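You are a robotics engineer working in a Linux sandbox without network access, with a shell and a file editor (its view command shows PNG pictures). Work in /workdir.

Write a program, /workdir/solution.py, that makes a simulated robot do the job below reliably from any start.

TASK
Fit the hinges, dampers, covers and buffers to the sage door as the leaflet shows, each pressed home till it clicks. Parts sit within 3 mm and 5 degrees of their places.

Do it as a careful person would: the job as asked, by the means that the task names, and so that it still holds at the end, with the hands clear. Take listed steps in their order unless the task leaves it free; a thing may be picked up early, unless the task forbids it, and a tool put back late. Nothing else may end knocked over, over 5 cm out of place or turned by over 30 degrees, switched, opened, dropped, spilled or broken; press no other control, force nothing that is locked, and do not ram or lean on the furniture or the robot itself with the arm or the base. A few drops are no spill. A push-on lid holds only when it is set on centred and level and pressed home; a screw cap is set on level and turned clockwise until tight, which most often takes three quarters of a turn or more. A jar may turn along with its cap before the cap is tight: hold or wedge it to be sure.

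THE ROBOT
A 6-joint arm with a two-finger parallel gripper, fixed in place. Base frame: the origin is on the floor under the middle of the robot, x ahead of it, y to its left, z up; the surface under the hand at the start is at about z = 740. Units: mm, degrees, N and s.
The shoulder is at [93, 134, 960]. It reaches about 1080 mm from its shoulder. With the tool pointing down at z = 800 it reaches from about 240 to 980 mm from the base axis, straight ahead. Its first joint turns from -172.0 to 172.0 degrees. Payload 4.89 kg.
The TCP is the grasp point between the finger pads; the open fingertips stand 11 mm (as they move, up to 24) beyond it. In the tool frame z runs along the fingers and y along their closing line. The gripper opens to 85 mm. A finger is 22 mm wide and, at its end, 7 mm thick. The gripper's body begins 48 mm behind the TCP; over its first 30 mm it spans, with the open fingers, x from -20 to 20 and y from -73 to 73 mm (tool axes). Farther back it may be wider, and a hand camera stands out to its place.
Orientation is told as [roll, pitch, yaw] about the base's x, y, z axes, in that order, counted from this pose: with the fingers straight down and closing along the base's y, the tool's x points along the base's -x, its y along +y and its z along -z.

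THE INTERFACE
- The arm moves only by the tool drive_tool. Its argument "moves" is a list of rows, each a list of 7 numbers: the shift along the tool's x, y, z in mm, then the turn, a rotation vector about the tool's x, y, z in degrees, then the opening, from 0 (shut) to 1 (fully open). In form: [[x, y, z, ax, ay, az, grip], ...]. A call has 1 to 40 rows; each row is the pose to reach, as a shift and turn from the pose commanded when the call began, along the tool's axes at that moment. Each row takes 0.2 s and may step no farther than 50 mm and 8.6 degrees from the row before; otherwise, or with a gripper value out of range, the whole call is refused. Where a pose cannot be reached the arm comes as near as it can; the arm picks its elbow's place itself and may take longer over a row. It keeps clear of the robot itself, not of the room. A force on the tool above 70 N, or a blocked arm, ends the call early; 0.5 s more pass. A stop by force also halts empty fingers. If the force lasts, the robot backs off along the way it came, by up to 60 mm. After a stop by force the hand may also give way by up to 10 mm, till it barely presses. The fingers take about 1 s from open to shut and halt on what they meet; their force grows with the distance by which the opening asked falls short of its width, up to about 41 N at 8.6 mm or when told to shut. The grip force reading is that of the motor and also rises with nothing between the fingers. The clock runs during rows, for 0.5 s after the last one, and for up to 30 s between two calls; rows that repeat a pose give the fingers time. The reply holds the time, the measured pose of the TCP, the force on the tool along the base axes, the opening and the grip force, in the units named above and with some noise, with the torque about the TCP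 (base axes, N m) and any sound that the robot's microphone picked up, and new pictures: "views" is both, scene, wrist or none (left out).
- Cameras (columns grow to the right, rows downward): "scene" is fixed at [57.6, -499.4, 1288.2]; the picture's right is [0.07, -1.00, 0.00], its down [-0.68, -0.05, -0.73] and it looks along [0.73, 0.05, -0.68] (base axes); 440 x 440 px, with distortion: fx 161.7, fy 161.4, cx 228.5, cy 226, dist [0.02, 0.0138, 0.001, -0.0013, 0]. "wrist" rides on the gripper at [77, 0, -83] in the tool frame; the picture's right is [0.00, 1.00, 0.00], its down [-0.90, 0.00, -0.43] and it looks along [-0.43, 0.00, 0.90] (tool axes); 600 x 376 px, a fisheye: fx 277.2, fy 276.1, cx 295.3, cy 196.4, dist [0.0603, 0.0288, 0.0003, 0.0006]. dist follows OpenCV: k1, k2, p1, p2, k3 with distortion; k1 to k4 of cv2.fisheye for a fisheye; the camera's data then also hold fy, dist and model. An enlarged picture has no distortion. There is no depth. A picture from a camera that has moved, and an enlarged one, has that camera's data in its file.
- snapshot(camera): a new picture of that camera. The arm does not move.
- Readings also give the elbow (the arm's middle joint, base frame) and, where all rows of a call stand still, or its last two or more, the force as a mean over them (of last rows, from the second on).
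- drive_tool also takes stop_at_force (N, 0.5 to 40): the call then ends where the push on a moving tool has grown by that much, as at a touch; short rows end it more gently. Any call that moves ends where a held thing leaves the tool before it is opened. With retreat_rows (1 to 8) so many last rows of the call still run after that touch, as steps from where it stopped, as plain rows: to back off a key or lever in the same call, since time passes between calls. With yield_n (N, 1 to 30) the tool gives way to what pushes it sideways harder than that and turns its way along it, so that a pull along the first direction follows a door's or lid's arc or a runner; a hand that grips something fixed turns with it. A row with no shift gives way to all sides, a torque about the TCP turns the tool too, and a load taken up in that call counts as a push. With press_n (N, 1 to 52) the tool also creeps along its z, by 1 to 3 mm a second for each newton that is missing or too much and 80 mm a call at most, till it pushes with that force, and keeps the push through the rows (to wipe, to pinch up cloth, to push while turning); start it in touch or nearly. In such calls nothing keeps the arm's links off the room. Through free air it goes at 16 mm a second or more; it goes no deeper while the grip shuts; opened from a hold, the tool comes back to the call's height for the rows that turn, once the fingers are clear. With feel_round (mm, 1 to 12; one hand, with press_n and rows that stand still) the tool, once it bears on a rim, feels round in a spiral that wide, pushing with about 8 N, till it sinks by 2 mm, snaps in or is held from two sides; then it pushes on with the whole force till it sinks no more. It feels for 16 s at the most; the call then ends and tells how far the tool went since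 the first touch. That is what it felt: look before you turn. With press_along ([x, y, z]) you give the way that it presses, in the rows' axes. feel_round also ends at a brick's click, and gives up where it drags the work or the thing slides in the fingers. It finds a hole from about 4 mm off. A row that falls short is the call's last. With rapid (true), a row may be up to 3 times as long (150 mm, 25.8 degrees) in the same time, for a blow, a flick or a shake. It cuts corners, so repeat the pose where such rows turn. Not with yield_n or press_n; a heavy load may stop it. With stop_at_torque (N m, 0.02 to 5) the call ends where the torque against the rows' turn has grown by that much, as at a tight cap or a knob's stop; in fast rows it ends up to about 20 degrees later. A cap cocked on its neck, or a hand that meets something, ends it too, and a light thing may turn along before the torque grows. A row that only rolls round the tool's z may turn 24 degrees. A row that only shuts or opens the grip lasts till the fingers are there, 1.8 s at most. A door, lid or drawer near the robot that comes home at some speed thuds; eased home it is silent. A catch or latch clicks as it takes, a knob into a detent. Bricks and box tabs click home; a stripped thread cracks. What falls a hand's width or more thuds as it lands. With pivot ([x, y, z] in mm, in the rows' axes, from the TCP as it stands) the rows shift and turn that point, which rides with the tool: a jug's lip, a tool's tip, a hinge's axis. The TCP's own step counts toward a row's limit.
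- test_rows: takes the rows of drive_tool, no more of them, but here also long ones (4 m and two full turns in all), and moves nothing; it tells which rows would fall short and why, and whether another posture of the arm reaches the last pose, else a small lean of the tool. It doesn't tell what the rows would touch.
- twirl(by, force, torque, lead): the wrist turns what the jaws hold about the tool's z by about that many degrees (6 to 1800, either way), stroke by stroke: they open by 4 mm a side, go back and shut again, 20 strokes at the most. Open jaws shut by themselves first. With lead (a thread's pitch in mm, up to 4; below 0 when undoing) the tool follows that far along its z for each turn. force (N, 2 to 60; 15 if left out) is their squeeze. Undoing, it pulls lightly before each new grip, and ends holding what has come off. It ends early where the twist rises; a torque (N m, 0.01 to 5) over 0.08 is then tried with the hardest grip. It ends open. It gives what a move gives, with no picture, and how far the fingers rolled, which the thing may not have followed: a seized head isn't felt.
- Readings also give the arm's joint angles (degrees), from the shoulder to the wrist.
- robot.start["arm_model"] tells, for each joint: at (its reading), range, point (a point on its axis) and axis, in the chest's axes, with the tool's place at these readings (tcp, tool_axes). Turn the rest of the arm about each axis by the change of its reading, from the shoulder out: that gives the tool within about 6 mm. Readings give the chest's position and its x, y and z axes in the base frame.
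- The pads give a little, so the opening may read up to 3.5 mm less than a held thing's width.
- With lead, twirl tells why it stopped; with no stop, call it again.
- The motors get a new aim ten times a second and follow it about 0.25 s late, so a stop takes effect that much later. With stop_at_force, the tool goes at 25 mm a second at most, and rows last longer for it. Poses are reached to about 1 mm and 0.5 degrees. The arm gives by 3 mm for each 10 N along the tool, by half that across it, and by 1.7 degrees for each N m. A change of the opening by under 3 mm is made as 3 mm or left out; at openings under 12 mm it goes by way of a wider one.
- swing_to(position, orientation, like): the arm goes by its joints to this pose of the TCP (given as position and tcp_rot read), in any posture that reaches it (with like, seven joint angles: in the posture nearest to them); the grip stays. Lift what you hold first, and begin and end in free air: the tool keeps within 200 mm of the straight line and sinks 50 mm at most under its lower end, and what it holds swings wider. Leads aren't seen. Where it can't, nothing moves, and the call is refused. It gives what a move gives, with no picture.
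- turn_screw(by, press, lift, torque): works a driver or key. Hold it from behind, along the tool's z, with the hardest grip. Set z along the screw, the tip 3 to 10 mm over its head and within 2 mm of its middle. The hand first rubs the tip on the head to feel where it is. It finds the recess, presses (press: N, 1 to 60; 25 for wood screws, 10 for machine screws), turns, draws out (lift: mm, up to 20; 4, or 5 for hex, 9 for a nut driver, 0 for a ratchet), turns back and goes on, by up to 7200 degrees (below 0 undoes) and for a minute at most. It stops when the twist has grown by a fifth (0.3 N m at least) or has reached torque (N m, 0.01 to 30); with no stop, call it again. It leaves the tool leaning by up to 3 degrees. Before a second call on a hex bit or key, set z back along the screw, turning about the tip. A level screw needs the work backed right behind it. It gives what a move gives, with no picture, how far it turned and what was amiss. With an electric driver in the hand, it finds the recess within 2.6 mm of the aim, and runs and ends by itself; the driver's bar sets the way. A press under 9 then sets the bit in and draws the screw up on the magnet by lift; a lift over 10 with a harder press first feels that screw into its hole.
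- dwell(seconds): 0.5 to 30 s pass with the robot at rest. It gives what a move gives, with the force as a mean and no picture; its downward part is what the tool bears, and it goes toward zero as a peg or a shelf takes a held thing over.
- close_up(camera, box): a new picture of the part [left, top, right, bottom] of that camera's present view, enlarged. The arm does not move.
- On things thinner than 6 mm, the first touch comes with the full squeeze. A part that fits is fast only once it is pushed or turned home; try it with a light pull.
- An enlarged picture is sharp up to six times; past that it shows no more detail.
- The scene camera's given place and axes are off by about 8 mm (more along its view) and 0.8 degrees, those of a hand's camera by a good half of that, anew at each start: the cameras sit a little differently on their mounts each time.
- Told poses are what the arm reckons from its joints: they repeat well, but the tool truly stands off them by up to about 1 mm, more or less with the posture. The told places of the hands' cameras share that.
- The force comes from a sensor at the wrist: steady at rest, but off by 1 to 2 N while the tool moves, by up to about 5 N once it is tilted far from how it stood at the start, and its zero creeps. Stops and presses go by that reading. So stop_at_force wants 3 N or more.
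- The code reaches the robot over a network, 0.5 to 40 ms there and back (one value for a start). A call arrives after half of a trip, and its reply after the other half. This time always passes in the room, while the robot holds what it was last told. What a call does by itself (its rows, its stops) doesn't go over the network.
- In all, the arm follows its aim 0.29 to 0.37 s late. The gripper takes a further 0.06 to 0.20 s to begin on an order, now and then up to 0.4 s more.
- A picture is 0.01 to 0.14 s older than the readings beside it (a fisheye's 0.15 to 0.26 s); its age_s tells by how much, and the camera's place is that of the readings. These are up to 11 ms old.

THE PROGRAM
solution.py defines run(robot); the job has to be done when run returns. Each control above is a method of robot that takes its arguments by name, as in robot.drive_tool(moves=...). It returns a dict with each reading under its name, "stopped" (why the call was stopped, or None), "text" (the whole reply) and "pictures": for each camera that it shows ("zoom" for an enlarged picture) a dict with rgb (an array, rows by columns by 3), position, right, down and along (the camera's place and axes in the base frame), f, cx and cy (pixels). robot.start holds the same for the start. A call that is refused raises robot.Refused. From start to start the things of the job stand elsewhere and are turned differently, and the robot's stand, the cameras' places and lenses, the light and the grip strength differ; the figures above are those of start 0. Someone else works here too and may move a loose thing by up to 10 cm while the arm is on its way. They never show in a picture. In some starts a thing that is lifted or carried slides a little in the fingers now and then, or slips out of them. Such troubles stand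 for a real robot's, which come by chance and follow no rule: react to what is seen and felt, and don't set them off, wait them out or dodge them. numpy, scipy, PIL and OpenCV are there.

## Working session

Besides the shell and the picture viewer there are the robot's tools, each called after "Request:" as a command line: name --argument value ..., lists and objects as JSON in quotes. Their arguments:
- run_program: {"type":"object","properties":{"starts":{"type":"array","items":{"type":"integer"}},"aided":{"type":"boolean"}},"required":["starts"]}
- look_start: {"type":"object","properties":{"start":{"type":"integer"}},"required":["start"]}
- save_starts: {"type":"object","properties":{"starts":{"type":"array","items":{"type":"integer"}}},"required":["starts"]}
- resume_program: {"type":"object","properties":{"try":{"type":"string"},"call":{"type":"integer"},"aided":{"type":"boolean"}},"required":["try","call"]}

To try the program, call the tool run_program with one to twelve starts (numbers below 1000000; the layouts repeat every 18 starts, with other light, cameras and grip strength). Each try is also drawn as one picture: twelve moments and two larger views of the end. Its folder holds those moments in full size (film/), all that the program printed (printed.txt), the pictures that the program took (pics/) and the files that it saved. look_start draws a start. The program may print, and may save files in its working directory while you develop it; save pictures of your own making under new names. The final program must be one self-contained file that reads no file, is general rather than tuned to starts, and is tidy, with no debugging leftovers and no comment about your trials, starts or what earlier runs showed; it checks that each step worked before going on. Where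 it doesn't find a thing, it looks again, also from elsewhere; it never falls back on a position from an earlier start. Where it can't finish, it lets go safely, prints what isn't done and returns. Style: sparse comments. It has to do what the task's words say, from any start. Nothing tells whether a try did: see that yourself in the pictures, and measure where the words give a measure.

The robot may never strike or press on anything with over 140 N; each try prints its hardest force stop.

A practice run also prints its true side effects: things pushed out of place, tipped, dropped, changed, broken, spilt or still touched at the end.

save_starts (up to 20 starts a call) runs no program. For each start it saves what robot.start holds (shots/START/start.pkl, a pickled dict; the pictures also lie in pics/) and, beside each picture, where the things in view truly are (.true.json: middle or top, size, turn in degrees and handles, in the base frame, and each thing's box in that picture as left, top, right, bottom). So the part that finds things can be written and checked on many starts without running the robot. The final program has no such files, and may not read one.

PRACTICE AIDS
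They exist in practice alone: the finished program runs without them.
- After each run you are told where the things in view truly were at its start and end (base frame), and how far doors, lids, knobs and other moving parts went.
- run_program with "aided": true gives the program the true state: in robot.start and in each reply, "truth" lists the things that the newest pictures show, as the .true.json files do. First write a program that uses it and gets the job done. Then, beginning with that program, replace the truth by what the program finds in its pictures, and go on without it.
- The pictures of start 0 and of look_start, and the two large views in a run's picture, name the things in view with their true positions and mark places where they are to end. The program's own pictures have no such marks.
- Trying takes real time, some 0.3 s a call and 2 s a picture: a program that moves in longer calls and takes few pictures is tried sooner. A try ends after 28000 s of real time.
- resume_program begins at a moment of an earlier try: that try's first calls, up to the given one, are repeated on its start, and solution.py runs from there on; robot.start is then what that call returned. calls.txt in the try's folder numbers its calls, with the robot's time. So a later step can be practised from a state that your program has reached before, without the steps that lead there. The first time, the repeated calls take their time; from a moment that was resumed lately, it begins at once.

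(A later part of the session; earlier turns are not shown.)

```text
[ 573.8 c345 v69]   in hand [-0.57  0.38 -0.02 -0.01 -0.21 -0.07] 0.94 free [-0.28  0.36 -0.09 -0.02 -1.55 -0.59] 0.94
[ 573.8 c345 v69]   fit BUFFER_HOLE [-0.53  0.61  0.    0.   -0.    0.  ] 1.0
[ 579.2 c349 v69]   touch 6.92 lat [0.64 0.03] True
[ 581.1 c350 v69]   push 6 [-0.86 -0.17  1.52] F [ 2.7 -3.   8.9] w 12.0
[ 582.8 c351 v69]    heard  snap
[ 582.8 c351 v69]   push 16 [-0.16 -0.27  0.52] F [ 1.29 -2.65 13.14] w 12.0
[ 585.8 c354 v70]   fit BUFFER [ 1.05  0.13  0.24 -0.05  0.09  0.01] 0.92
not fitted: right damper

start 6: the program ran to its end; ended at 546 s after 317 calls; force stops 0; side effects: none; picture: runs/024_start6/film.png
truly, at the start (base frame, mm): press-in hinge middle [818.0, 446.0, 765.0], turned 114.0 degrees; press-in hinge middle [784.0, 600.0, 753.0], turned -79.0 degrees; cup cover middle [646.0, -176.0, 744.0], turned 139.0 degrees; cup cover middle [779.0, -183.0, 744.0], turned -134.0 degrees; hinge damper middle [516.0, 33.0, 750.0], turned 126.0 degrees; hinge damper middle [736.0, -253.0, 750.0], turned 112.0 degrees; arm cover middle [554.0, -299.0, 745.0], turned 58.0 degrees; arm cover middle [796.0, -260.0, 745.0], turned -160.0 degrees; door buffer middle [623.0, 357.0, 746.0], turned 105.0 degrees; door buffer middle [524.0, 218.0, 746.0], turned 164.0 degrees; bored sage door middle [685.0, 100.0, 776.0], turned -90.0 degrees
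truly, at the end (base frame, mm): press-in hinge middle [800.0, -10.0, 793.0], turned -90.0 degrees; press-in hinge middle [800.0, 210.0, 793.0], turned -90.0 degrees; cup cover middle [759.0, 210.0, 790.0], turned -90.0 degrees; cup cover middle [759.0, -10.0, 790.0], turned -90.0 degrees; hinge damper middle [796.0, -10.0, 811.0], turned -90.0 degrees; hinge damper middle [796.0, 210.0, 811.0], turned -90.0 degrees; arm cover middle [832.0, 210.0, 806.0], turned -90.0 degrees; arm cover middle [832.0, -10.0, 806.0], turned 90.0 degrees; door buffer middle [599.0, -50.0, 787.0], turned -48.0 degrees; door buffer middle [599.0, 250.0, 787.0], turned 46.0 degrees; bored sage door middle [684.0, 100.0, 776.0], turned -90.0 degrees
.38] 0.99
[ 456.6 c263 v53]   fit ARM_COVER [ 0.88  1.89  0.   -0.   -0.    0.19] 0.39
[ 462.0 c266 v53]   touch 0.19 lat [-0.25  0.09] True
[ 462.0 c266 v53]   fit ARM_COVER [ 0.   -0.01  0.02  0.   -0.    0.01] 0.99
[ 466.2 c269 v53]   picked True width 23.5 27.9 [ 0.25  0.   -0.08  0.    0.09  0.  ]
[ 470.3 c271 v54]   in hand [ 0.43 -0.08  0.02 -0.02  0.37  0.05] 0.93 free [ 0.79 -0.14 -0.4  -0.02  0.9   0.19] 0.94
[ 470.3 c271 v54]   fit HINGE [ 0.16 -0.   -0.    0.    0.   -0.07] 0.64
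[ 475.8 c274 v54]   touch 1.53 lat [-0.31  0.2 ] True
[ 477.5 c275 v54]    heard  snap
[ 477.5 c275 v54]   push 16 [-0.31  0.1   0.03] F [-2.74  0.45 12.67] w 23.5
[ 480.7 c278 v55]   fit ARM_COVER [-0.23  0.6   0.58  0.04  0.01 -0.07] 0.91
[ 480.7 c278 v55] ===== left buffer
[ 480.7 c278 v55] pick buffer [-117.3 -160.2  -39.8] cost 149 w 12.3 open 32 lean 10/80 [-20.25   0.    15.81]
[ 484.1 c280 v56]   fit BUFFER [-0.    0.01  0.37 -0.82  0.   -0.  ] 1.0
[ 489.1 c283 v56]   touch 0.36 lat [-0.05  0.27] True
[ 489.1 c283 v56]   fit BUFFER [-0.   -0.    0.14 -0.1  -0.    0.  ] 1.0
[ 493.1 c286 v56]   picked True width 12.2 27.4 [ 0.3   0.   -0.52  0.    0.2   0.  ]
[ 498.3 c288 v57]   in hand [-0.22 -0.06 -0.02  0.   -0.2   0.01] 0.94 free [ 0.07 -0.08 -0.24 -0.   -0.76 -0.11] 0.94
[ 498.3 c288 v57]   fit BUFFER_HOLE [1.93 0.23 0.   0.   0.   0.  ] 1.0
[ 503.8 c292 v57]   touch 6.26 lat [-0.41  0.14] True
[ 505.7 c293 v57]   push 6 [-0.31 -0.86  1.16] F [5.1 0.9 5.6] w 12.2
[ 507.4 c294 v57]    heard  snap
[ 507.4 c294 v57]   push 16 [-0.31 -1.16 -0.14] F [ 6.24  3.67 12.18] w 12.2
[ 510.4 c297 v58]   fit BUFFER [ 0.49  0.01  0.17 -0.1   0.12 -0.02] 0.92
[ 510.4 c297 v58] ===== right buffer
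[ 510.4 c297 v58] pick buffer [-256.4  -62.   -39.8] cost 157 w 12.3 open 32 lean 10/80 [-20.25   0.    15.81]
[ 515.1 c299 v59]   fit BUFFER [-0.    0.12  0.33  1.97 -0.   -0.  ] 1.0
[ 522.8 c304 v59]   picked True width 12.2 27.6 [ 0.08  0.   -0.11 -0.    0.    0.  ]
[ 528.8 c306 v60]   in hand [-0.04 -0.07 -0.06  0.   -0.12  0.03] 0.94 free [-0.05 -0.05  0.05  0.   -0.54  0.16] 0.94
[ 528.8 c306 v60]   fit BUFFER_HOLE [-0.11 -1.12  0.    0.   -0.    0.  ] 1.0
[ 535.9 c311 v60]   touch 2.52 lat [0.51 0.28] True
[ 537.7 c312 v60]   push 6 [ 0.01 -0.02  1.72] F [ 5.1 -2.1  5. ] w 12.2
[ 539.4 c313 v60]    heard  snap
[ 539.4 c313 v60]   push 16 [0.71 0.48 0.42] F [ 6.66 -3.61 12.28] w 12.2
[ 543.2 c316 v61]   fit BUFFER [ 1.08  0.23  0.27 -0.07  0.18 -0.06] 0.91
all parts are fitted

start 8: the program ran to its end; ended at 522 s after 295 calls; force stops 0; side effects: none; picture: runs/024_start8/film.png
truly, at the start (base frame, mm): press-in hinge middle [351.0, 780.0, 765.0], turned -135.0 degrees; press-in hinge middle [196.0, 948.0, 753.0], turned -48.0 degrees; cup cover middle [508.0, 351.0, 744.0], turned -168.0 degrees; cup cover middle [925.0, 543.0, 744.0], turned -155.0 degrees; hinge damper middle [621.0, 222.0, 750.0], turned -117.0 degrees; hinge damper middle [716.0, 410.0, 750.0], turned 69.0 degrees; arm cover middle [677.0, 269.0, 745.0], turned 115.0 degrees; arm cover middle [788.0, 230.0, 745.0], turned -92.0 degrees; door buffer middle [345.0, 561.0, 748.0], turned -135.0 degrees
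truly, at the end (base frame, mm): press-in hinge middle [524.0, 750.0, 793.0], turned -45.0 degrees; press-in hinge middle [679.0, 595.0, 793.0], turned -45.0 degrees; cup cover middle [495.0, 721.0, 790.0], turned -45.0 degrees; cup cover middle [925.0, 543.0, 744.0], turned -155.0 degrees; hinge damper middle [676.0, 592.0, 811.0], turned -45.0 degrees; hinge damper middle [521.0, 747.0, 811.0], turned -45.0 degrees; arm cover middle [546.0, 773.0, 806.0], turned 135.0 degrees; arm cover middle [702.0, 617.0, 806.0], turned 135.0 degrees; door buffer middle [566.0, 424.0, 787.0], turned -67.0 degrees; door buffer middle [353.0, 636.0, 787.0], turned -146.0 degrees; bored sage door middle [519.0, 590.0, 776.0], turned -45.0 degrees
   -0.26 -0.01  2.65 -0.   -0.  ] 0.99
[ 409.0 c242 v59]   touch -0.02 lat [0.16 0.57] True
[ 409.0 c242 v59]   fit BUFFER [-0.01 -0.01 -0.17  0.17 -0.   -0.  ] 0.99
[ 413.2 c245 v59]   picked True width 12.4 27.0 [ 0.77  0.    0.09  0.   -0.2   0.  ]
[ 422.6 c248 v60]   in hand [ 0.03  0.26 -0.01 -0.01 -0.14 -0.08] 0.94 free [ 0.18  0.23 -0.06 -0.01 -0.65 -0.32] 0.93
[ 422.6 c248 v60]   fit BUFFER_HOLE [ 0.43 -0.58  0.   -0.    0.    0.  ] 1.0
[ 428.0 c251 v60]   touch 0.84 lat [-0.14 -0.12] True
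[ 429.7 c252 v60]   push 16 [-0.21 -0.05  0.34] F [ 0.73 -1.55 12.66] w 12.4
[ 431.5 c253 v60]   push 23 [-0.49  0.09 -0.66] F [-0.02 -1.68 20.27] w 12.4
[ 433.2 c254 v60]   push 29 [-0.56  0.02 -0.76] F [-0.11 -1.65 28.01] w 12.4
[ 435.4 c255 v60]    heard  snap
[ 436.7 c257 v61]   fit BUFFER [ 0.56  0.02  0.19  0.08  0.09 -0.  ] 0.8
[ 436.7 c257 v61] ===== right buffer
[ 436.7 c257 v61] pick buffer [-103.8 -143.9  -38. ] cost 98 w 4.7 open 25 lean 30/60 [-18.53  -3.27 -18.38]
[ 452.6 c259 v62]   fit BUFFER [ 0.42 -0.07 -0.01 -0.    0.    0.29] 1.0
[ 460.7 c264 v62]   picked True width 4.8 24.4 [ 0.22  0.    1.02 -0.    0.2  -0.  ]
[ 460.7 c264 v62] set down [ -9.8 -16.9  19. ]
[ 473.4 c269 v62]   touch 0.15 lat [-0.35  0.24] True
[ 476.2 c271 v62] inspect [0.3 1.1 2. ]
[ 480.7 c274 v63]   identify [ 5.5 50.1  2. ] 365 71 -0.75 -> None 0.55 1.6s
[ 480.7 c274 v63]   identify [0.8 1.3 2. ] 131 8 0.11 -> ('buffer', array([-0.4,  1.1,  0.2]), array([ 1., -0.,  0.])) 0.88 0.4s
[ 480.7 c274 v63] pick buffer [-0.4  1.1  0.2] cost 151 w 12.3 open 32 lean 10/80 [-20.25   0.    15.81]
[ 486.5 c276 v64]   fit BUFFER [ 0.   -0.28  0.03  0.89 -0.   -0.  ] 0.9
[ 491.9 c279 v64]   touch -0.22 lat [-0.14 -0.24] True
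[ 491.9 c279 v64]   fit BUFFER [-0.   -0.02 -0.34  0.09 -0.   -0.  ] 0.9
[ 495.9 c282 v64]   picked True width 12.4 26.9 [-0.14  0.   -0.55 -0.    0.1   0.  ]
[ 504.5 c285 v65]   in hand [ 0.21  0.26 -0.01 -0.01 -0.09 -0.06] 0.93 free [ 0.7   0.25 -0.46 -0.01 -0.84 -0.56] 0.86
[ 504.5 c285 v65]   fit BUFFER_HOLE [-0.74 -0.48  0.    0.   -0.    0.  ] 1.0
[ 510.0 c288 v65]   touch 0.13 lat [-0.12  0.38] True
[ 511.7 c289 v65]   push 16 [ 0.16  0.38 -1.37] F [ 3.05  1.09 13.28] w 12.4
[ 513.5 c290 v65]   push 23 [ 0.3   0.38 -1.47] F [ 4.13  2.2  20.62] w 12.4
[ 515.2 c291 v65]   push 29 [ 0.3   0.38 -1.67] F [ 5.21  3.16 28.11] w 12.4
[ 517.4 c292 v65]    heard  snap
[ 518.7 c294 v66]   fit BUFFER [ 1.03  0.37  0.23 -0.07  0.07  0.  ] 0.96
not fitted: right cup cover

start 9: the program ran to its end; ended at 436 s after 274 calls; force stops 0; side effects: none; picture: runs/024_start9/film.png
truly, at the start (base frame, mm): press-in hinge middle [716.0, 533.0, 756.0], turned -107.0 degrees; press-in hinge middle [855.0, 443.0, 770.0], turned -86.0 degrees; cup cover middle [475.0, -29.0, 744.0], turned 126.0 degrees; cup cover middle [880.0, -161.0, 744.0], turned -143.0 degrees; hinge damper middle [609.0, -389.0, 750.0], turned -17.0 degrees; hinge damper middle [970.0, -236.0, 750.0], turned -60.0 degrees; arm cover middle [663.0, -134.0, 745.0], turned -114.0 degrees; arm cover middle [696.0, -254.0, 745.0], turned 4.0 degrees; door buffer middle [521.0, 270.0, 746.0], turned -20.0 degrees; bored sage door middle [735.0, 100.0, 776.0], turned -90.0 degrees
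truly, at the end (base frame, mm): press-in hinge middle [852.0, 210.0, 793.0], turned -90.0 degrees; press-in hinge middle [852.0, -10.0, 793.0], turned -90.0 degrees; cup cover middle [811.0, 210.0, 790.0], turned -90.0 degrees; cup cover middle [811.0, -10.0, 790.0], turned -90.0 degrees; hinge damper middle [848.0, 211.0, 811.0], turned -90.0 degrees; hinge damper middle [848.0, -10.0, 811.0], turned -90.0 degrees; arm cover middle [884.0, -10.0, 806.0], turned -90.0 degrees; arm cover middle [884.0, 211.0, 806.0], turned -90.0 degrees; door buffer middle [651.0, 250.0, 787.0], turned 72.0 degrees; door buffer middle [651.0, -50.0, 787.0], turned -44.0 degrees; bored sage door middle [736.0, 100.0, 776.0], turned -90.0 degrees; hinge leaflet middle [1042.0, 74.0, 873.0], turned -89.0 degrees
 12.61] w 23.5
[ 343.7 c221 v51]   fit ARM_COVER [-0.66  1.25  0.68  0.11 -0.05  0.07] 0.91
[ 343.7 c221 v51] ===== left buffer
[ 343.7 c221 v51] pick buffer [-169.8 -213.3  -39.8] cost 154 w 12.3 open 32 lean 10/80 [-20.25   0.    15.81]
[ 349.2 c224 v52]   fit BUFFER [-0.    0.08 -0.19 -0.46 -0.    0.  ] 0.9
[ 354.3 c227 v52]   touch 0.28 lat [-0.27 -0.26] True
[ 354.3 c227 v52]   fit BUFFER [-0.   -0.    0.07 -0.03 -0.    0.  ] 0.9
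[ 358.3 c230 v52]   picked True width 12.4 34.7 [-0.54  0.   -0.38  0.    0.1   0.  ]
[ 364.4 c232 v53]   in hand [ 0.23  0.02  0.01 -0.   -0.06 -0.01] 0.94 free [ 0.22  0.01  0.13 -0.   -0.47 -0.04] 0.9
[ 364.4 c232 v53]   fit BUFFER_HOLE [1.06 0.14 0.   0.   0.   0.  ] 1.0
[ 369.6 c235 v53]   touch 1.6 lat [-0.39 -0.26] True
[ 371.3 c236 v53]    heard  snap
[ 371.3 c236 v53]   push 16 [-0.59 -0.16 -0.  ] F [ 5.83 -0.86 11.13] w 12.4
[ 374.4 c239 v54]   fit BUFFER [ 0.3   0.4   0.17 -0.    0.08 -0.  ] 0.92
[ 374.4 c239 v54] ===== right buffer
[ 374.4 c239 v54] pick buffer [-252.6   22.   -39.8] cost 0 w 12.3 open 32 lean 0/0 [-20.15   0.     3.1 ]
[ 378.6 c241 v55]   fit BUFFER [-0.    0.14  0.15 -1.42  0.    0.  ] 0.97
[ 384.0 c244 v55]   touch 0.04 lat [0.26 0.31] True
[ 384.0 c244 v55]   fit BUFFER [-0.    0.   -0.08 -0.1   0.    0.  ] 0.97
[ 388.1 c247 v55]   picked True width 12.4 34.8 [ 0.63  0.    0.07  0.    0.1  -0.  ]
[ 388.1 c247 v55] set down [-1.9  0.  20.3]
[ 400.9 c252 v55]   touch -0.39 lat [0.16 0.3 ] True
[ 403.6 c254 v55] inspect [-0.5  0.3  2. ]
[ 406.1 c256 v56]   identify [-0.6 -0.5  2. ] 133 8 0.11 -> ('buffer', array([-0.8,  1. ,  0.2]), array([ 1., -0., -0.])) 1.03 0.4s
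[ 406.1 c256 v56] pick buffer [-0.8  1.   0.2] cost 148 w 12.3 open 32 lean 10/80 [-20.25   0.    15.81]
[ 409.4 c258 v57]   fit BUFFER [-0.   -0.24 -0.41  2.3  -0.   -0.  ] 0.93
[ 414.5 c261 v57]   touch 0.04 lat [-0.1  -0.42] True
[ 414.5 c261 v57]   fit BUFFER [-0.    0.   -0.13  0.2  -0.   -0.  ] 0.93
[ 418.5 c264 v57]   picked True width 12.4 34.1 [ 0.4   0.   -0.51 -0.   -0.2   0.  ]
[ 423.8 c266 v58]   in hand [ 0.02  0.06 -0.01 -0.   -0.14 -0.02] 1.0 free [ 0.38  0.06 -0.43 -0.   -0.28 -0.1 ] 1.0
[ 423.8 c266 v58]   fit BUFFER_HOLE [-0.74 -0.31  0.    0.   -0.    0.  ] 1.0
[ 429.0 c269 v58]   touch 1.17 lat [-0.23  0.45] True
[ 430.7 c270 v58]    heard  snap
[ 430.7 c270 v58]   push 16 [ 0.37  0.55 -0.33] F [ 2.27 -5.67 12.17] w 12.4
[ 433.6 c273 v59]   fit BUFFER [ 0.68  0.22  0.27  0.    0.13 -0.02] 0.9
all parts are fitted

start 10: the program ran to its end; ended at 411 s after 251 calls; force stops 0; side effects: none; picture: runs/024_start10/film.png
truly, at the start (base frame, mm): press-in hinge middle [684.0, 344.0, 756.0], turned -149.0 degrees; press-in hinge middle [553.0, 265.0, 753.0], turned -32.0 degrees; cup cover middle [838.0, -403.0, 744.0], turned 55.0 degrees; cup cover middle [548.0, -374.0, 744.0], turned -15.0 degrees; hinge damper middle [467.0, -282.0, 750.0], turned 96.0 degrees; hinge damper middle [671.0, -386.0, 750.0], turned -75.0 degrees; arm cover middle [506.0, -176.0, 745.0], turned 74.0 degrees; arm cover middle [702.0, -332.0, 745.0], turned -21.0 degrees; door buffer middle [784.0, 198.0, 746.0], turned 119.0 degrees; door buffer middle [430.0, 96.0, 746.0], turned 158.0 degrees; hinge rest middle [680.0, 245.0, 756.0], turned -90.0 degrees; bored sage door middle [685.0, -100.0, 776.0], turned -90.0 degrees
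truly, at the end (base frame, mm): press-in hinge middle [802.0, 11.0, 793.0], turned -90.0 degrees; press-in hinge middle [802.0, -209.0, 793.0], turned -90.0 degrees; cup cover middle [761.0, -209.0, 790.0], turned -90.0 degrees; cup cover middle [761.0, 11.0, 790.0], turned -90.0 degrees; hinge damper middle [798.0, -209.0, 811.0], turned -90.0 degrees; hinge damper middle [798.0, 11.0, 811.0], turned -90.0 degrees; arm cover middle [834.0, 11.0, 806.0], turned -90.0 degrees; arm cover middle [834.0, -209.0, 806.0], turned 90.0 degrees; door buffer middle [601.0, -249.0, 787.0], turned -53.0 degrees; door buffer middle [601.0, 51.0, 787.0], turned 59.0 degrees; bored sage door middle [686.0, -99.0, 776.0], turned -90.0 degrees

[ 326.6 c203 v47]   picked True width 23.5 31.2 [-0.13  0.    0.45  0.   -0.    0.  ]
[ 332.0 c205 v48]   in hand [ 0.13 -0.83  0.6  -0.04  0.37  0.01] 1.0 free [ 0.08 -0.84  0.67 -0.1   0.44 -0.01] 0.98
[ 332.0 c205 v48]   fit HINGE [-0.24  0.06 -0.   -0.    0.   -0.14] 0.67
[ 337.5 c208 v48]   touch 0.52 lat [0.26 0.26] True
[ 339.2 c209 v48]   push 16 [0.36 0.36 0.02] F [-3.4   0.39 12.76] w 23.5
[ 340.9 c210 v48]    heard  snap
[ 340.9 c210 v48]   push 23 [ 0.36 -0.14 -0.98] F [-6.08  1.63 21.01] w 23.5
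[ 344.7 c213 v49]   fit ARM_COVER [-0.37  0.88  0.59  0.09 -0.02 -0.2 ] 0.91
[ 344.7 c213 v49] ===== left buffer
[ 344.7 c213 v49] pick buffer [-195.1 -255.8  -39.8] cost 153 w 12.3 open 32 lean 10/80 [-20.25   0.    15.81]
[ 348.7 c215 v50]   fit BUFFER [-0.    0.48 -0.41  0.73 -0.    0.  ] 0.98
[ 353.9 c218 v50]   touch 0.09 lat [-0.26  0.57] True
[ 353.9 c218 v50]   fit BUFFER [-0.    0.   -0.09  0.03 -0.    0.  ] 0.98
[ 357.9 c221 v50]   picked True width 12.0 30.4 [-0.01  0.   -0.48 -0.   -0.    0.  ]
[ 363.3 c223 v51]   in hand [ 0.55 -0.68  0.02  0.02  0.13  0.2 ] 0.68 free [ 0.31 -0.59  0.42  0.03 -0.24  0.98] 0.64
[ 363.3 c223 v51]   fit BUFFER_HOLE [0.66 0.41 0.   0.   0.   0.  ] 1.0
[ 369.7 c227 v51]   touch 1.68 lat [-0.31  0.02] True
[ 371.4 c228 v51]   push 16 [-0.41  0.12  1.28] F [ 0.11  1.88 12.84] w 12.0
[ 373.1 c229 v51]    heard  snap
[ 373.1 c229 v51]   push 23 [-0.32  0.42 -0.12] F [ 0.11  1.98 20.34] w 12.0
[ 376.3 c232 v52]   fit BUFFER [ 0.42 -0.16  0.21  0.11  0.12  0.04] 0.92
[ 376.3 c232 v52] ===== right buffer
[ 376.3 c232 v52] pick buffer [-298.2   98.3  -39.8] cost 166 w 12.3 open 21 lean 10/80 [-20.25   0.    15.81]
[ 380.9 c234 v53]   fit BUFFER [ 0.    0.2   0.37  0.06 -0.    0.  ] 0.99
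[ 386.3 c237 v53]   touch 0.02 lat [-0.47  0.64] True
[ 386.3 c237 v53]   fit BUFFER [-0.    0.   -0.14  0.01 -0.    0.  ] 0.99
[ 390.2 c240 v53]   picked True width 12.0 31.0 [-0.33  0.    0.25  0.   -0.1   0.  ]
[ 396.1 c242 v54]   in hand [ 0.15 -0.64  0.    0.02 -0.09  0.18] 0.6 free [-0.13 -0.8   0.48  0.04 -0.32  0.94] 0.92
[ 396.1 c242 v54]   fit BUFFER_HOLE [-0.93 -0.18  0.    0.   -0.    0.  ] 1.0
[ 401.4 c245 v54]   touch 1.23 lat [ 0.4  -0.28] True
[ 403.1 c246 v54]   push 16 [ 0.4  -0.28  0.83] F [-1.1   3.35 13.89] w 12.0
[ 404.8 c247 v54]    heard  snap
[ 404.8 c247 v54]   push 23 [ 0.6  -0.08  0.03] F [-0.11  3.12 19.78] w 12.0
[ 408.2 c250 v55]   fit BUFFER [ 0.38 -0.32  0.16 -0.02  0.07  0.  ] 0.92
all parts are fitted

start 11: the program ran to its end; ended at 430 s after 258 calls; force stops 0; side effects: none; picture: runs/024_start11/film.png
truly, at the start (base frame, mm): press-in hinge middle [221.0, 756.0, 754.0], turned -140.0 degrees; press-in hinge middle [410.0, 871.0, 753.0], turned -46.0 degrees; cup cover middle [537.0, 240.0, 744.0], turned 28.0 degrees; cup cover middle [731.0, 241.0, 744.0], turned -8.0 degrees; hinge damper middle [692.0, 308.0, 750.0], turned 59.0 degrees; hinge damper middle [827.0, 452.0, 750.0], turned 146.0 degrees; arm cover middle [893.0, 244.0, 745.0], turned -138.0 degrees; arm cover middle [871.0, 407.0, 745.0], turned 8.0 degrees; door buffer middle [113.0, 846.0, 746.0], turned -105.0 degrees; door buffer middle [76.0, 872.0, 746.0], turned -174.0 degrees
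truly, at the end (base frame, mm): press-in hinge middle [489.0, 715.0, 793.0], turned -45.0 degrees; press-in hinge middle [644.0, 559.0, 793.0], turned -45.0 degrees; cup cover middle [615.0, 530.0, 790.0], turned -45.0 degrees; cup cover middle [460.0, 686.0, 790.0], turned -45.0 degrees; hinge damper middle [486.0, 712.0, 811.0], turned -45.0 degrees; hinge damper middle [641.0, 556.0, 811.0], turned -45.0 degrees; arm cover middle [512.0, 738.0, 806.0], turned 135.0 degrees; arm cover middle [667.0, 581.0, 806.0], turned -45.0 degrees; door buffer middle [529.0, 389.0, 787.0], turned -11.0 degrees; door buffer middle [318.0, 602.0, 787.0], turned 115.0 degrees; bored sage door middle [484.0, 555.0, 776.0], turned -45.0 degrees
 0.14  0.02  0.02  0.28 -0.03] 0.93 free [ 0.23  0.26  0.38  0.04  0.08 -0.12] 0.96
[ 347.7 c210 v49]   fit HINGE [ 0.16  0.24 -0.    0.    0.    0.06] 0.75
[ 353.3 c213 v49]   touch 1.06 lat [ 0.24 -0.13] True
[ 355.0 c214 v49]   push 16 [0.03 0.5  0.56] F [-2.53 -1.33 12.61] w 23.6
[ 356.6 c215 v49]    heard  snap
[ 356.6 c215 v49]   push 23 [-0.04 -0.28 -0.24] F [-4.52 -2.79 21.33] w 23.6
[ 360.2 c218 v50]   fit ARM_COVER [-0.42  0.76  0.58  0.05 -0.05 -0.05] 0.91
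[ 360.2 c218 v50] ===== left buffer
[ 360.2 c218 v50] pick buffer [-513.1  -65.5  -39.8] cost 156 w 12.3 open 32 lean 10/80 [-20.25   0.    15.81]
[ 364.3 c220 v51]   fit BUFFER [-0.   -0.08 -0.2   1.42 -0.   -0.  ] 1.0
[ 369.4 c223 v51]   touch 0.27 lat [0.4  0.38] True
[ 369.4 c223 v51]   fit BUFFER [-0.    0.    0.06  0.09 -0.   -0.  ] 1.0
[ 373.5 c226 v51]   picked True width 12.2 34.4 [-0.4  0.  -0.3 -0.   0.3  0. ]
[ 379.8 c228 v52]   in hand [ 0.4   0.31  0.01 -0.01  0.02 -0.1 ] 0.93 free [ 0.37  0.28  0.18 -0.02 -0.47 -0.58] 0.89
[ 379.8 c228 v52]   fit BUFFER_HOLE [1.17 0.01 0.   0.   0.   0.  ] 1.0
[ 384.8 c231 v52]   touch 1.37 lat [-0.55 -0.29] True
[ 386.5 c232 v52]    heard  snap
[ 386.5 c232 v52]   push 16 [-0.69 -0.3  -0.23] F [ 3.85 -3.17 13.54] w 12.2
[ 390.1 c235 v53]   fit BUFFER [0.82 0.03 0.27 0.04 0.14 0.  ] 0.88
[ 390.1 c235 v53] ===== right buffer
[ 390.1 c235 v53] pick buffer [-468.5  -57.8  -39.8] cost 148 w 12.3 open 32 lean 10/80 [-20.25   0.    15.81]
[ 393.7 c237 v54]   fit BUFFER [ 0.   -0.07  0.1   0.52 -0.    0.  ] 1.0
[ 398.8 c240 v54]   touch 0.2 lat [0.47 0.02] True
[ 398.8 c240 v54]   fit BUFFER [-0.    0.   -0.    0.03 -0.    0.  ] 1.0
[ 402.9 c243 v54]   picked True width 12.2 35.1 [-0.22  0.   -0.45 -0.   -0.3   0.  ]
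[ 409.5 c245 v55]   in hand [ 0.47  0.32  0.01 -0.01 -0.05 -0.07] 0.95 free [ 0.59  0.3   0.14 -0.01 -1.21 -0.56] 0.88
[ 409.5 c245 v55]   fit BUFFER_HOLE [-0.96 -0.11  0.    0.   -0.    0.  ] 1.0
[ 415.1 c249 v55]   touch 6.06 lat [ 0.09 -0.19] True
[ 417.0 c250 v55]   push 6 [-0.76 -0.62  4.46] F [3.9 0.3 3.4] w 12.2
[ 418.9 c251 v55]   push 6 [-0.48 -0.34  2.86] F [ 5.8 -1.8  3.9] w 12.2
[ 420.7 c252 v55]   push 6 [-0.48 -1.33  1.56] F [ 8.2 -3.6  4.7] w 12.2
[ 422.4 c253 v55]   push 16 [-0.76 -1.33  0.66] F [ 8.37 -3.43 12.53] w 12.2
[ 424.1 c254 v55]    heard  snap
[ 424.1 c254 v55]   push 23 [-0.2  -1.33 -0.44] F [11.22 -2.99 20.12] w 12.2
[ 427.7 c257 v56]   fit BUFFER [ 0.76 -0.19  0.27 -0.09  0.12 -0.  ] 0.92
all parts are fitted

start 12: the program ran to its end; ended at 655 s after 400 calls; force stops 0; side effects: none; picture: runs/024_start12/film.png
truly, at the start (base frame, mm): press-in hinge middle [633.0, 425.0, 753.0], turned 6.0 degrees; press-in hinge middle [891.0, 332.0, 770.0], turned -73.0 degrees; cup cover middle [997.0, -321.0, 744.0], turned -53.0 degrees; cup cover middle [688.0, -196.0, 744.0], turned 73.0 degrees; hinge damper middle [901.0, -271.0, 750.0], turned 149.0 degrees; hinge damper middle [792.0, -218.0, 750.0], turned 78.0 degrees; arm cover middle [746.0, -303.0, 745.0], turned 68.0 degrees; arm cover middle [639.0, -349.0, 745.0], turned 138.0 degrees; door buffer middle [694.0, 324.0, 746.0], turned -92.0 degrees; door buffer middle [706.0, 553.0, 746.0], turned -1.0 degrees
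truly, at the end (base frame, mm): press-in hinge middle [902.0, -60.0, 793.0], turned -90.0 degrees; press-in hinge middle [902.0, 160.0, 793.0], turned -90.0 degrees; cup cover middle [997.0, -321.0, 744.0], turned -53.0 degrees; cup cover middle [861.0, 160.0, 790.0], turned -90.0 degrees; hinge damper middle [898.0, -60.0, 811.0], turned -90.0 degrees; hinge damper middle [898.0, 160.0, 811.0], turned -90.0 degrees; arm cover middle [934.0, -60.0, 806.0], turned -90.0 degrees; arm cover middle [934.0, 160.0, 806.0], turned -90.0 degrees; door buffer middle [701.0, -101.0, 787.0], turned -62.0 degrees; door buffer middle [701.0, 199.0, 787.0], turned 77.0 degrees; bored sage door middle [786.0, 50.0, 776.0], turned -90.0 degrees; hinge leaflet middle [1119.0, 49.0, 873.0], turned -83.0 degrees
 v69]   fit ARM_COVER [ 0.01 -0.09  0.02  0.    0.   -0.01] 0.96
[ 565.5 c349 v69]   picked True width 23.6 30.5 [-0.23  0.    0.21  0.   -0.01  0.  ]
[ 572.7 c352 v70]   in hand [ 0.73  0.44  0.03  0.06  0.35 -0.07] 0.94 free [ 0.57  0.44  0.26  0.13  0.34 -0.1 ] 0.94
[ 572.7 c352 v70]   fit HINGE [ 0.84  0.38 -0.    0.    0.   -0.21] 0.71
[ 578.8 c356 v70]   touch 1.93 lat [-0.1  -0.17] True
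[ 580.6 c357 v70]   push 6 [-0.2  -0.17  1.43] F [-0.3 -0.2  5.4] w 23.6
[ 582.3 c358 v70]   push 16 [-0.3  -0.07  1.03] F [-2.11  0.63 13.56] w 23.6
[ 584.0 c359 v70]    heard  snap
[ 584.0 c359 v70]   push 23 [-0.5  -0.47  0.23] F [-4.16  1.25 21.  ] w 23.6
[ 587.8 c362 v71]   fit ARM_COVER [-0.08  0.45  0.35  0.03  0.15  0.1 ] 0.91
[ 587.8 c362 v71] ===== left buffer
[ 587.8 c362 v71] pick buffer [-503.   -78.   -39.8] cost 157 w 12.3 open 32 lean 10/80 [-20.25   0.    15.81]
[ 595.1 c365 v72]   fit BUFFER [-0.   -0.72 -0.46  0.99 -0.   -0.  ] 0.94
[ 600.2 c368 v72]   touch 0.37 lat [-0.07 -0.16] True
[ 600.2 c368 v72]   fit BUFFER [-0.    0.01  0.15  0.06 -0.   -0.  ] 0.93
[ 604.2 c371 v72]   picked True width 12.5 31.4 [ 0.49  0.   -0.66 -0.    0.    0.  ]
[ 610.8 c373 v73]   in hand [ 0.02  0.33 -0.   -0.01 -0.06 -0.09] 0.6 free [ 0.08  0.31 -0.05 -0.01 -0.18 -0.41] 0.63
[ 610.8 c373 v73]   fit BUFFER_HOLE [ 1.86  0.26  0.    0.   -0.    0.  ] 1.0
[ 616.8 c377 v73]   touch 1.47 lat [-0.05 -0.12] True
[ 618.5 c378 v73]    heard  snap
[ 618.5 c378 v73]   push 16 [-0.65  0.08 -0.03] F [-3.15  1.1  12.39] w 12.5
[ 621.6 c381 v74]   fit BUFFER [ 0.28  0.1   0.07 -0.01  0.03  0.01] 0.88
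[ 621.6 c381 v74] ===== right buffer
[ 621.6 c381 v74] pick buffer [-273.9  -90.9  -39.8] cost 150 w 12.3 open 32 lean 10/80 [-20.25   0.    15.81]
[ 625.6 c383 v75]   fit BUFFER [ 0.   -0.07  0.27  0.23 -0.   -0.  ] 0.89
[ 630.8 c386 v75]   touch 0.17 lat [-0.23  0.19] True
[ 630.8 c386 v75]   fit BUFFER [ 0.   -0.   -0.02  0.01 -0.   -0.  ] 0.88
[ 634.8 c389 v75]   picked True width 12.5 30.9 [-0.    0.   -0.05 -0.    0.2   0.  ]
[ 642.4 c392 v76]   in hand [-0.1   0.39 -0.01 -0.01 -0.15 -0.1 ] 0.64 free [ 0.13  0.36 -0.26 -0.02 -0.31 -0.43] 0.68
[ 642.4 c392 v76]   fit BUFFER_HOLE [-0.18  0.58 -0.    0.   -0.    0.  ] 1.0
[ 647.4 c395 v76]   touch 1.18 lat [0.2  0.27] True
[ 649.1 c396 v76]    heard  snap
[ 649.1 c396 v76]   push 16 [ 0.7   0.17 -0.42] F [ 4.17 -1.95 13.84] w 12.5
[ 652.6 c399 v77]   fit BUFFER [ 0.78 -0.31  0.22 -0.11  0.11  0.02] 0.95
not fitted: right cup cover
```

```bash
cd /workdir && ls && wc -l src/*.py x_log.py
```

```text
base.py
base2.py
dev.py
fitprim.py
fix4.npy
kin.py
mk.sh
mont.py
pics
runs
sheet.py
shots
show.py
solution.py
src
start0
t1.py
t2.out
t2.py
t3.py
t4.py
t5.py
t6.py
view
x1.py
x2.py
x3.py
x4.py
x5.py
x6.py
x_dev.py
x_k.py
x_log.py
x_survey.py
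   71 src/a_geom.py
  108 src/b_shape.py
   53 src/c_models.py
  172 src/d_view.py
  184 src/e_arm.py
  161 src/f_room.py
  106 src/g_door.py
   59 src/h_kinds.py
  129 src/i_sight.py
  109 src/j_plan.py
  120 src/k_scout.py
  220 src/l_hand.py
   90 src/m_job.py
   79 x_log.py
 1661 total
```

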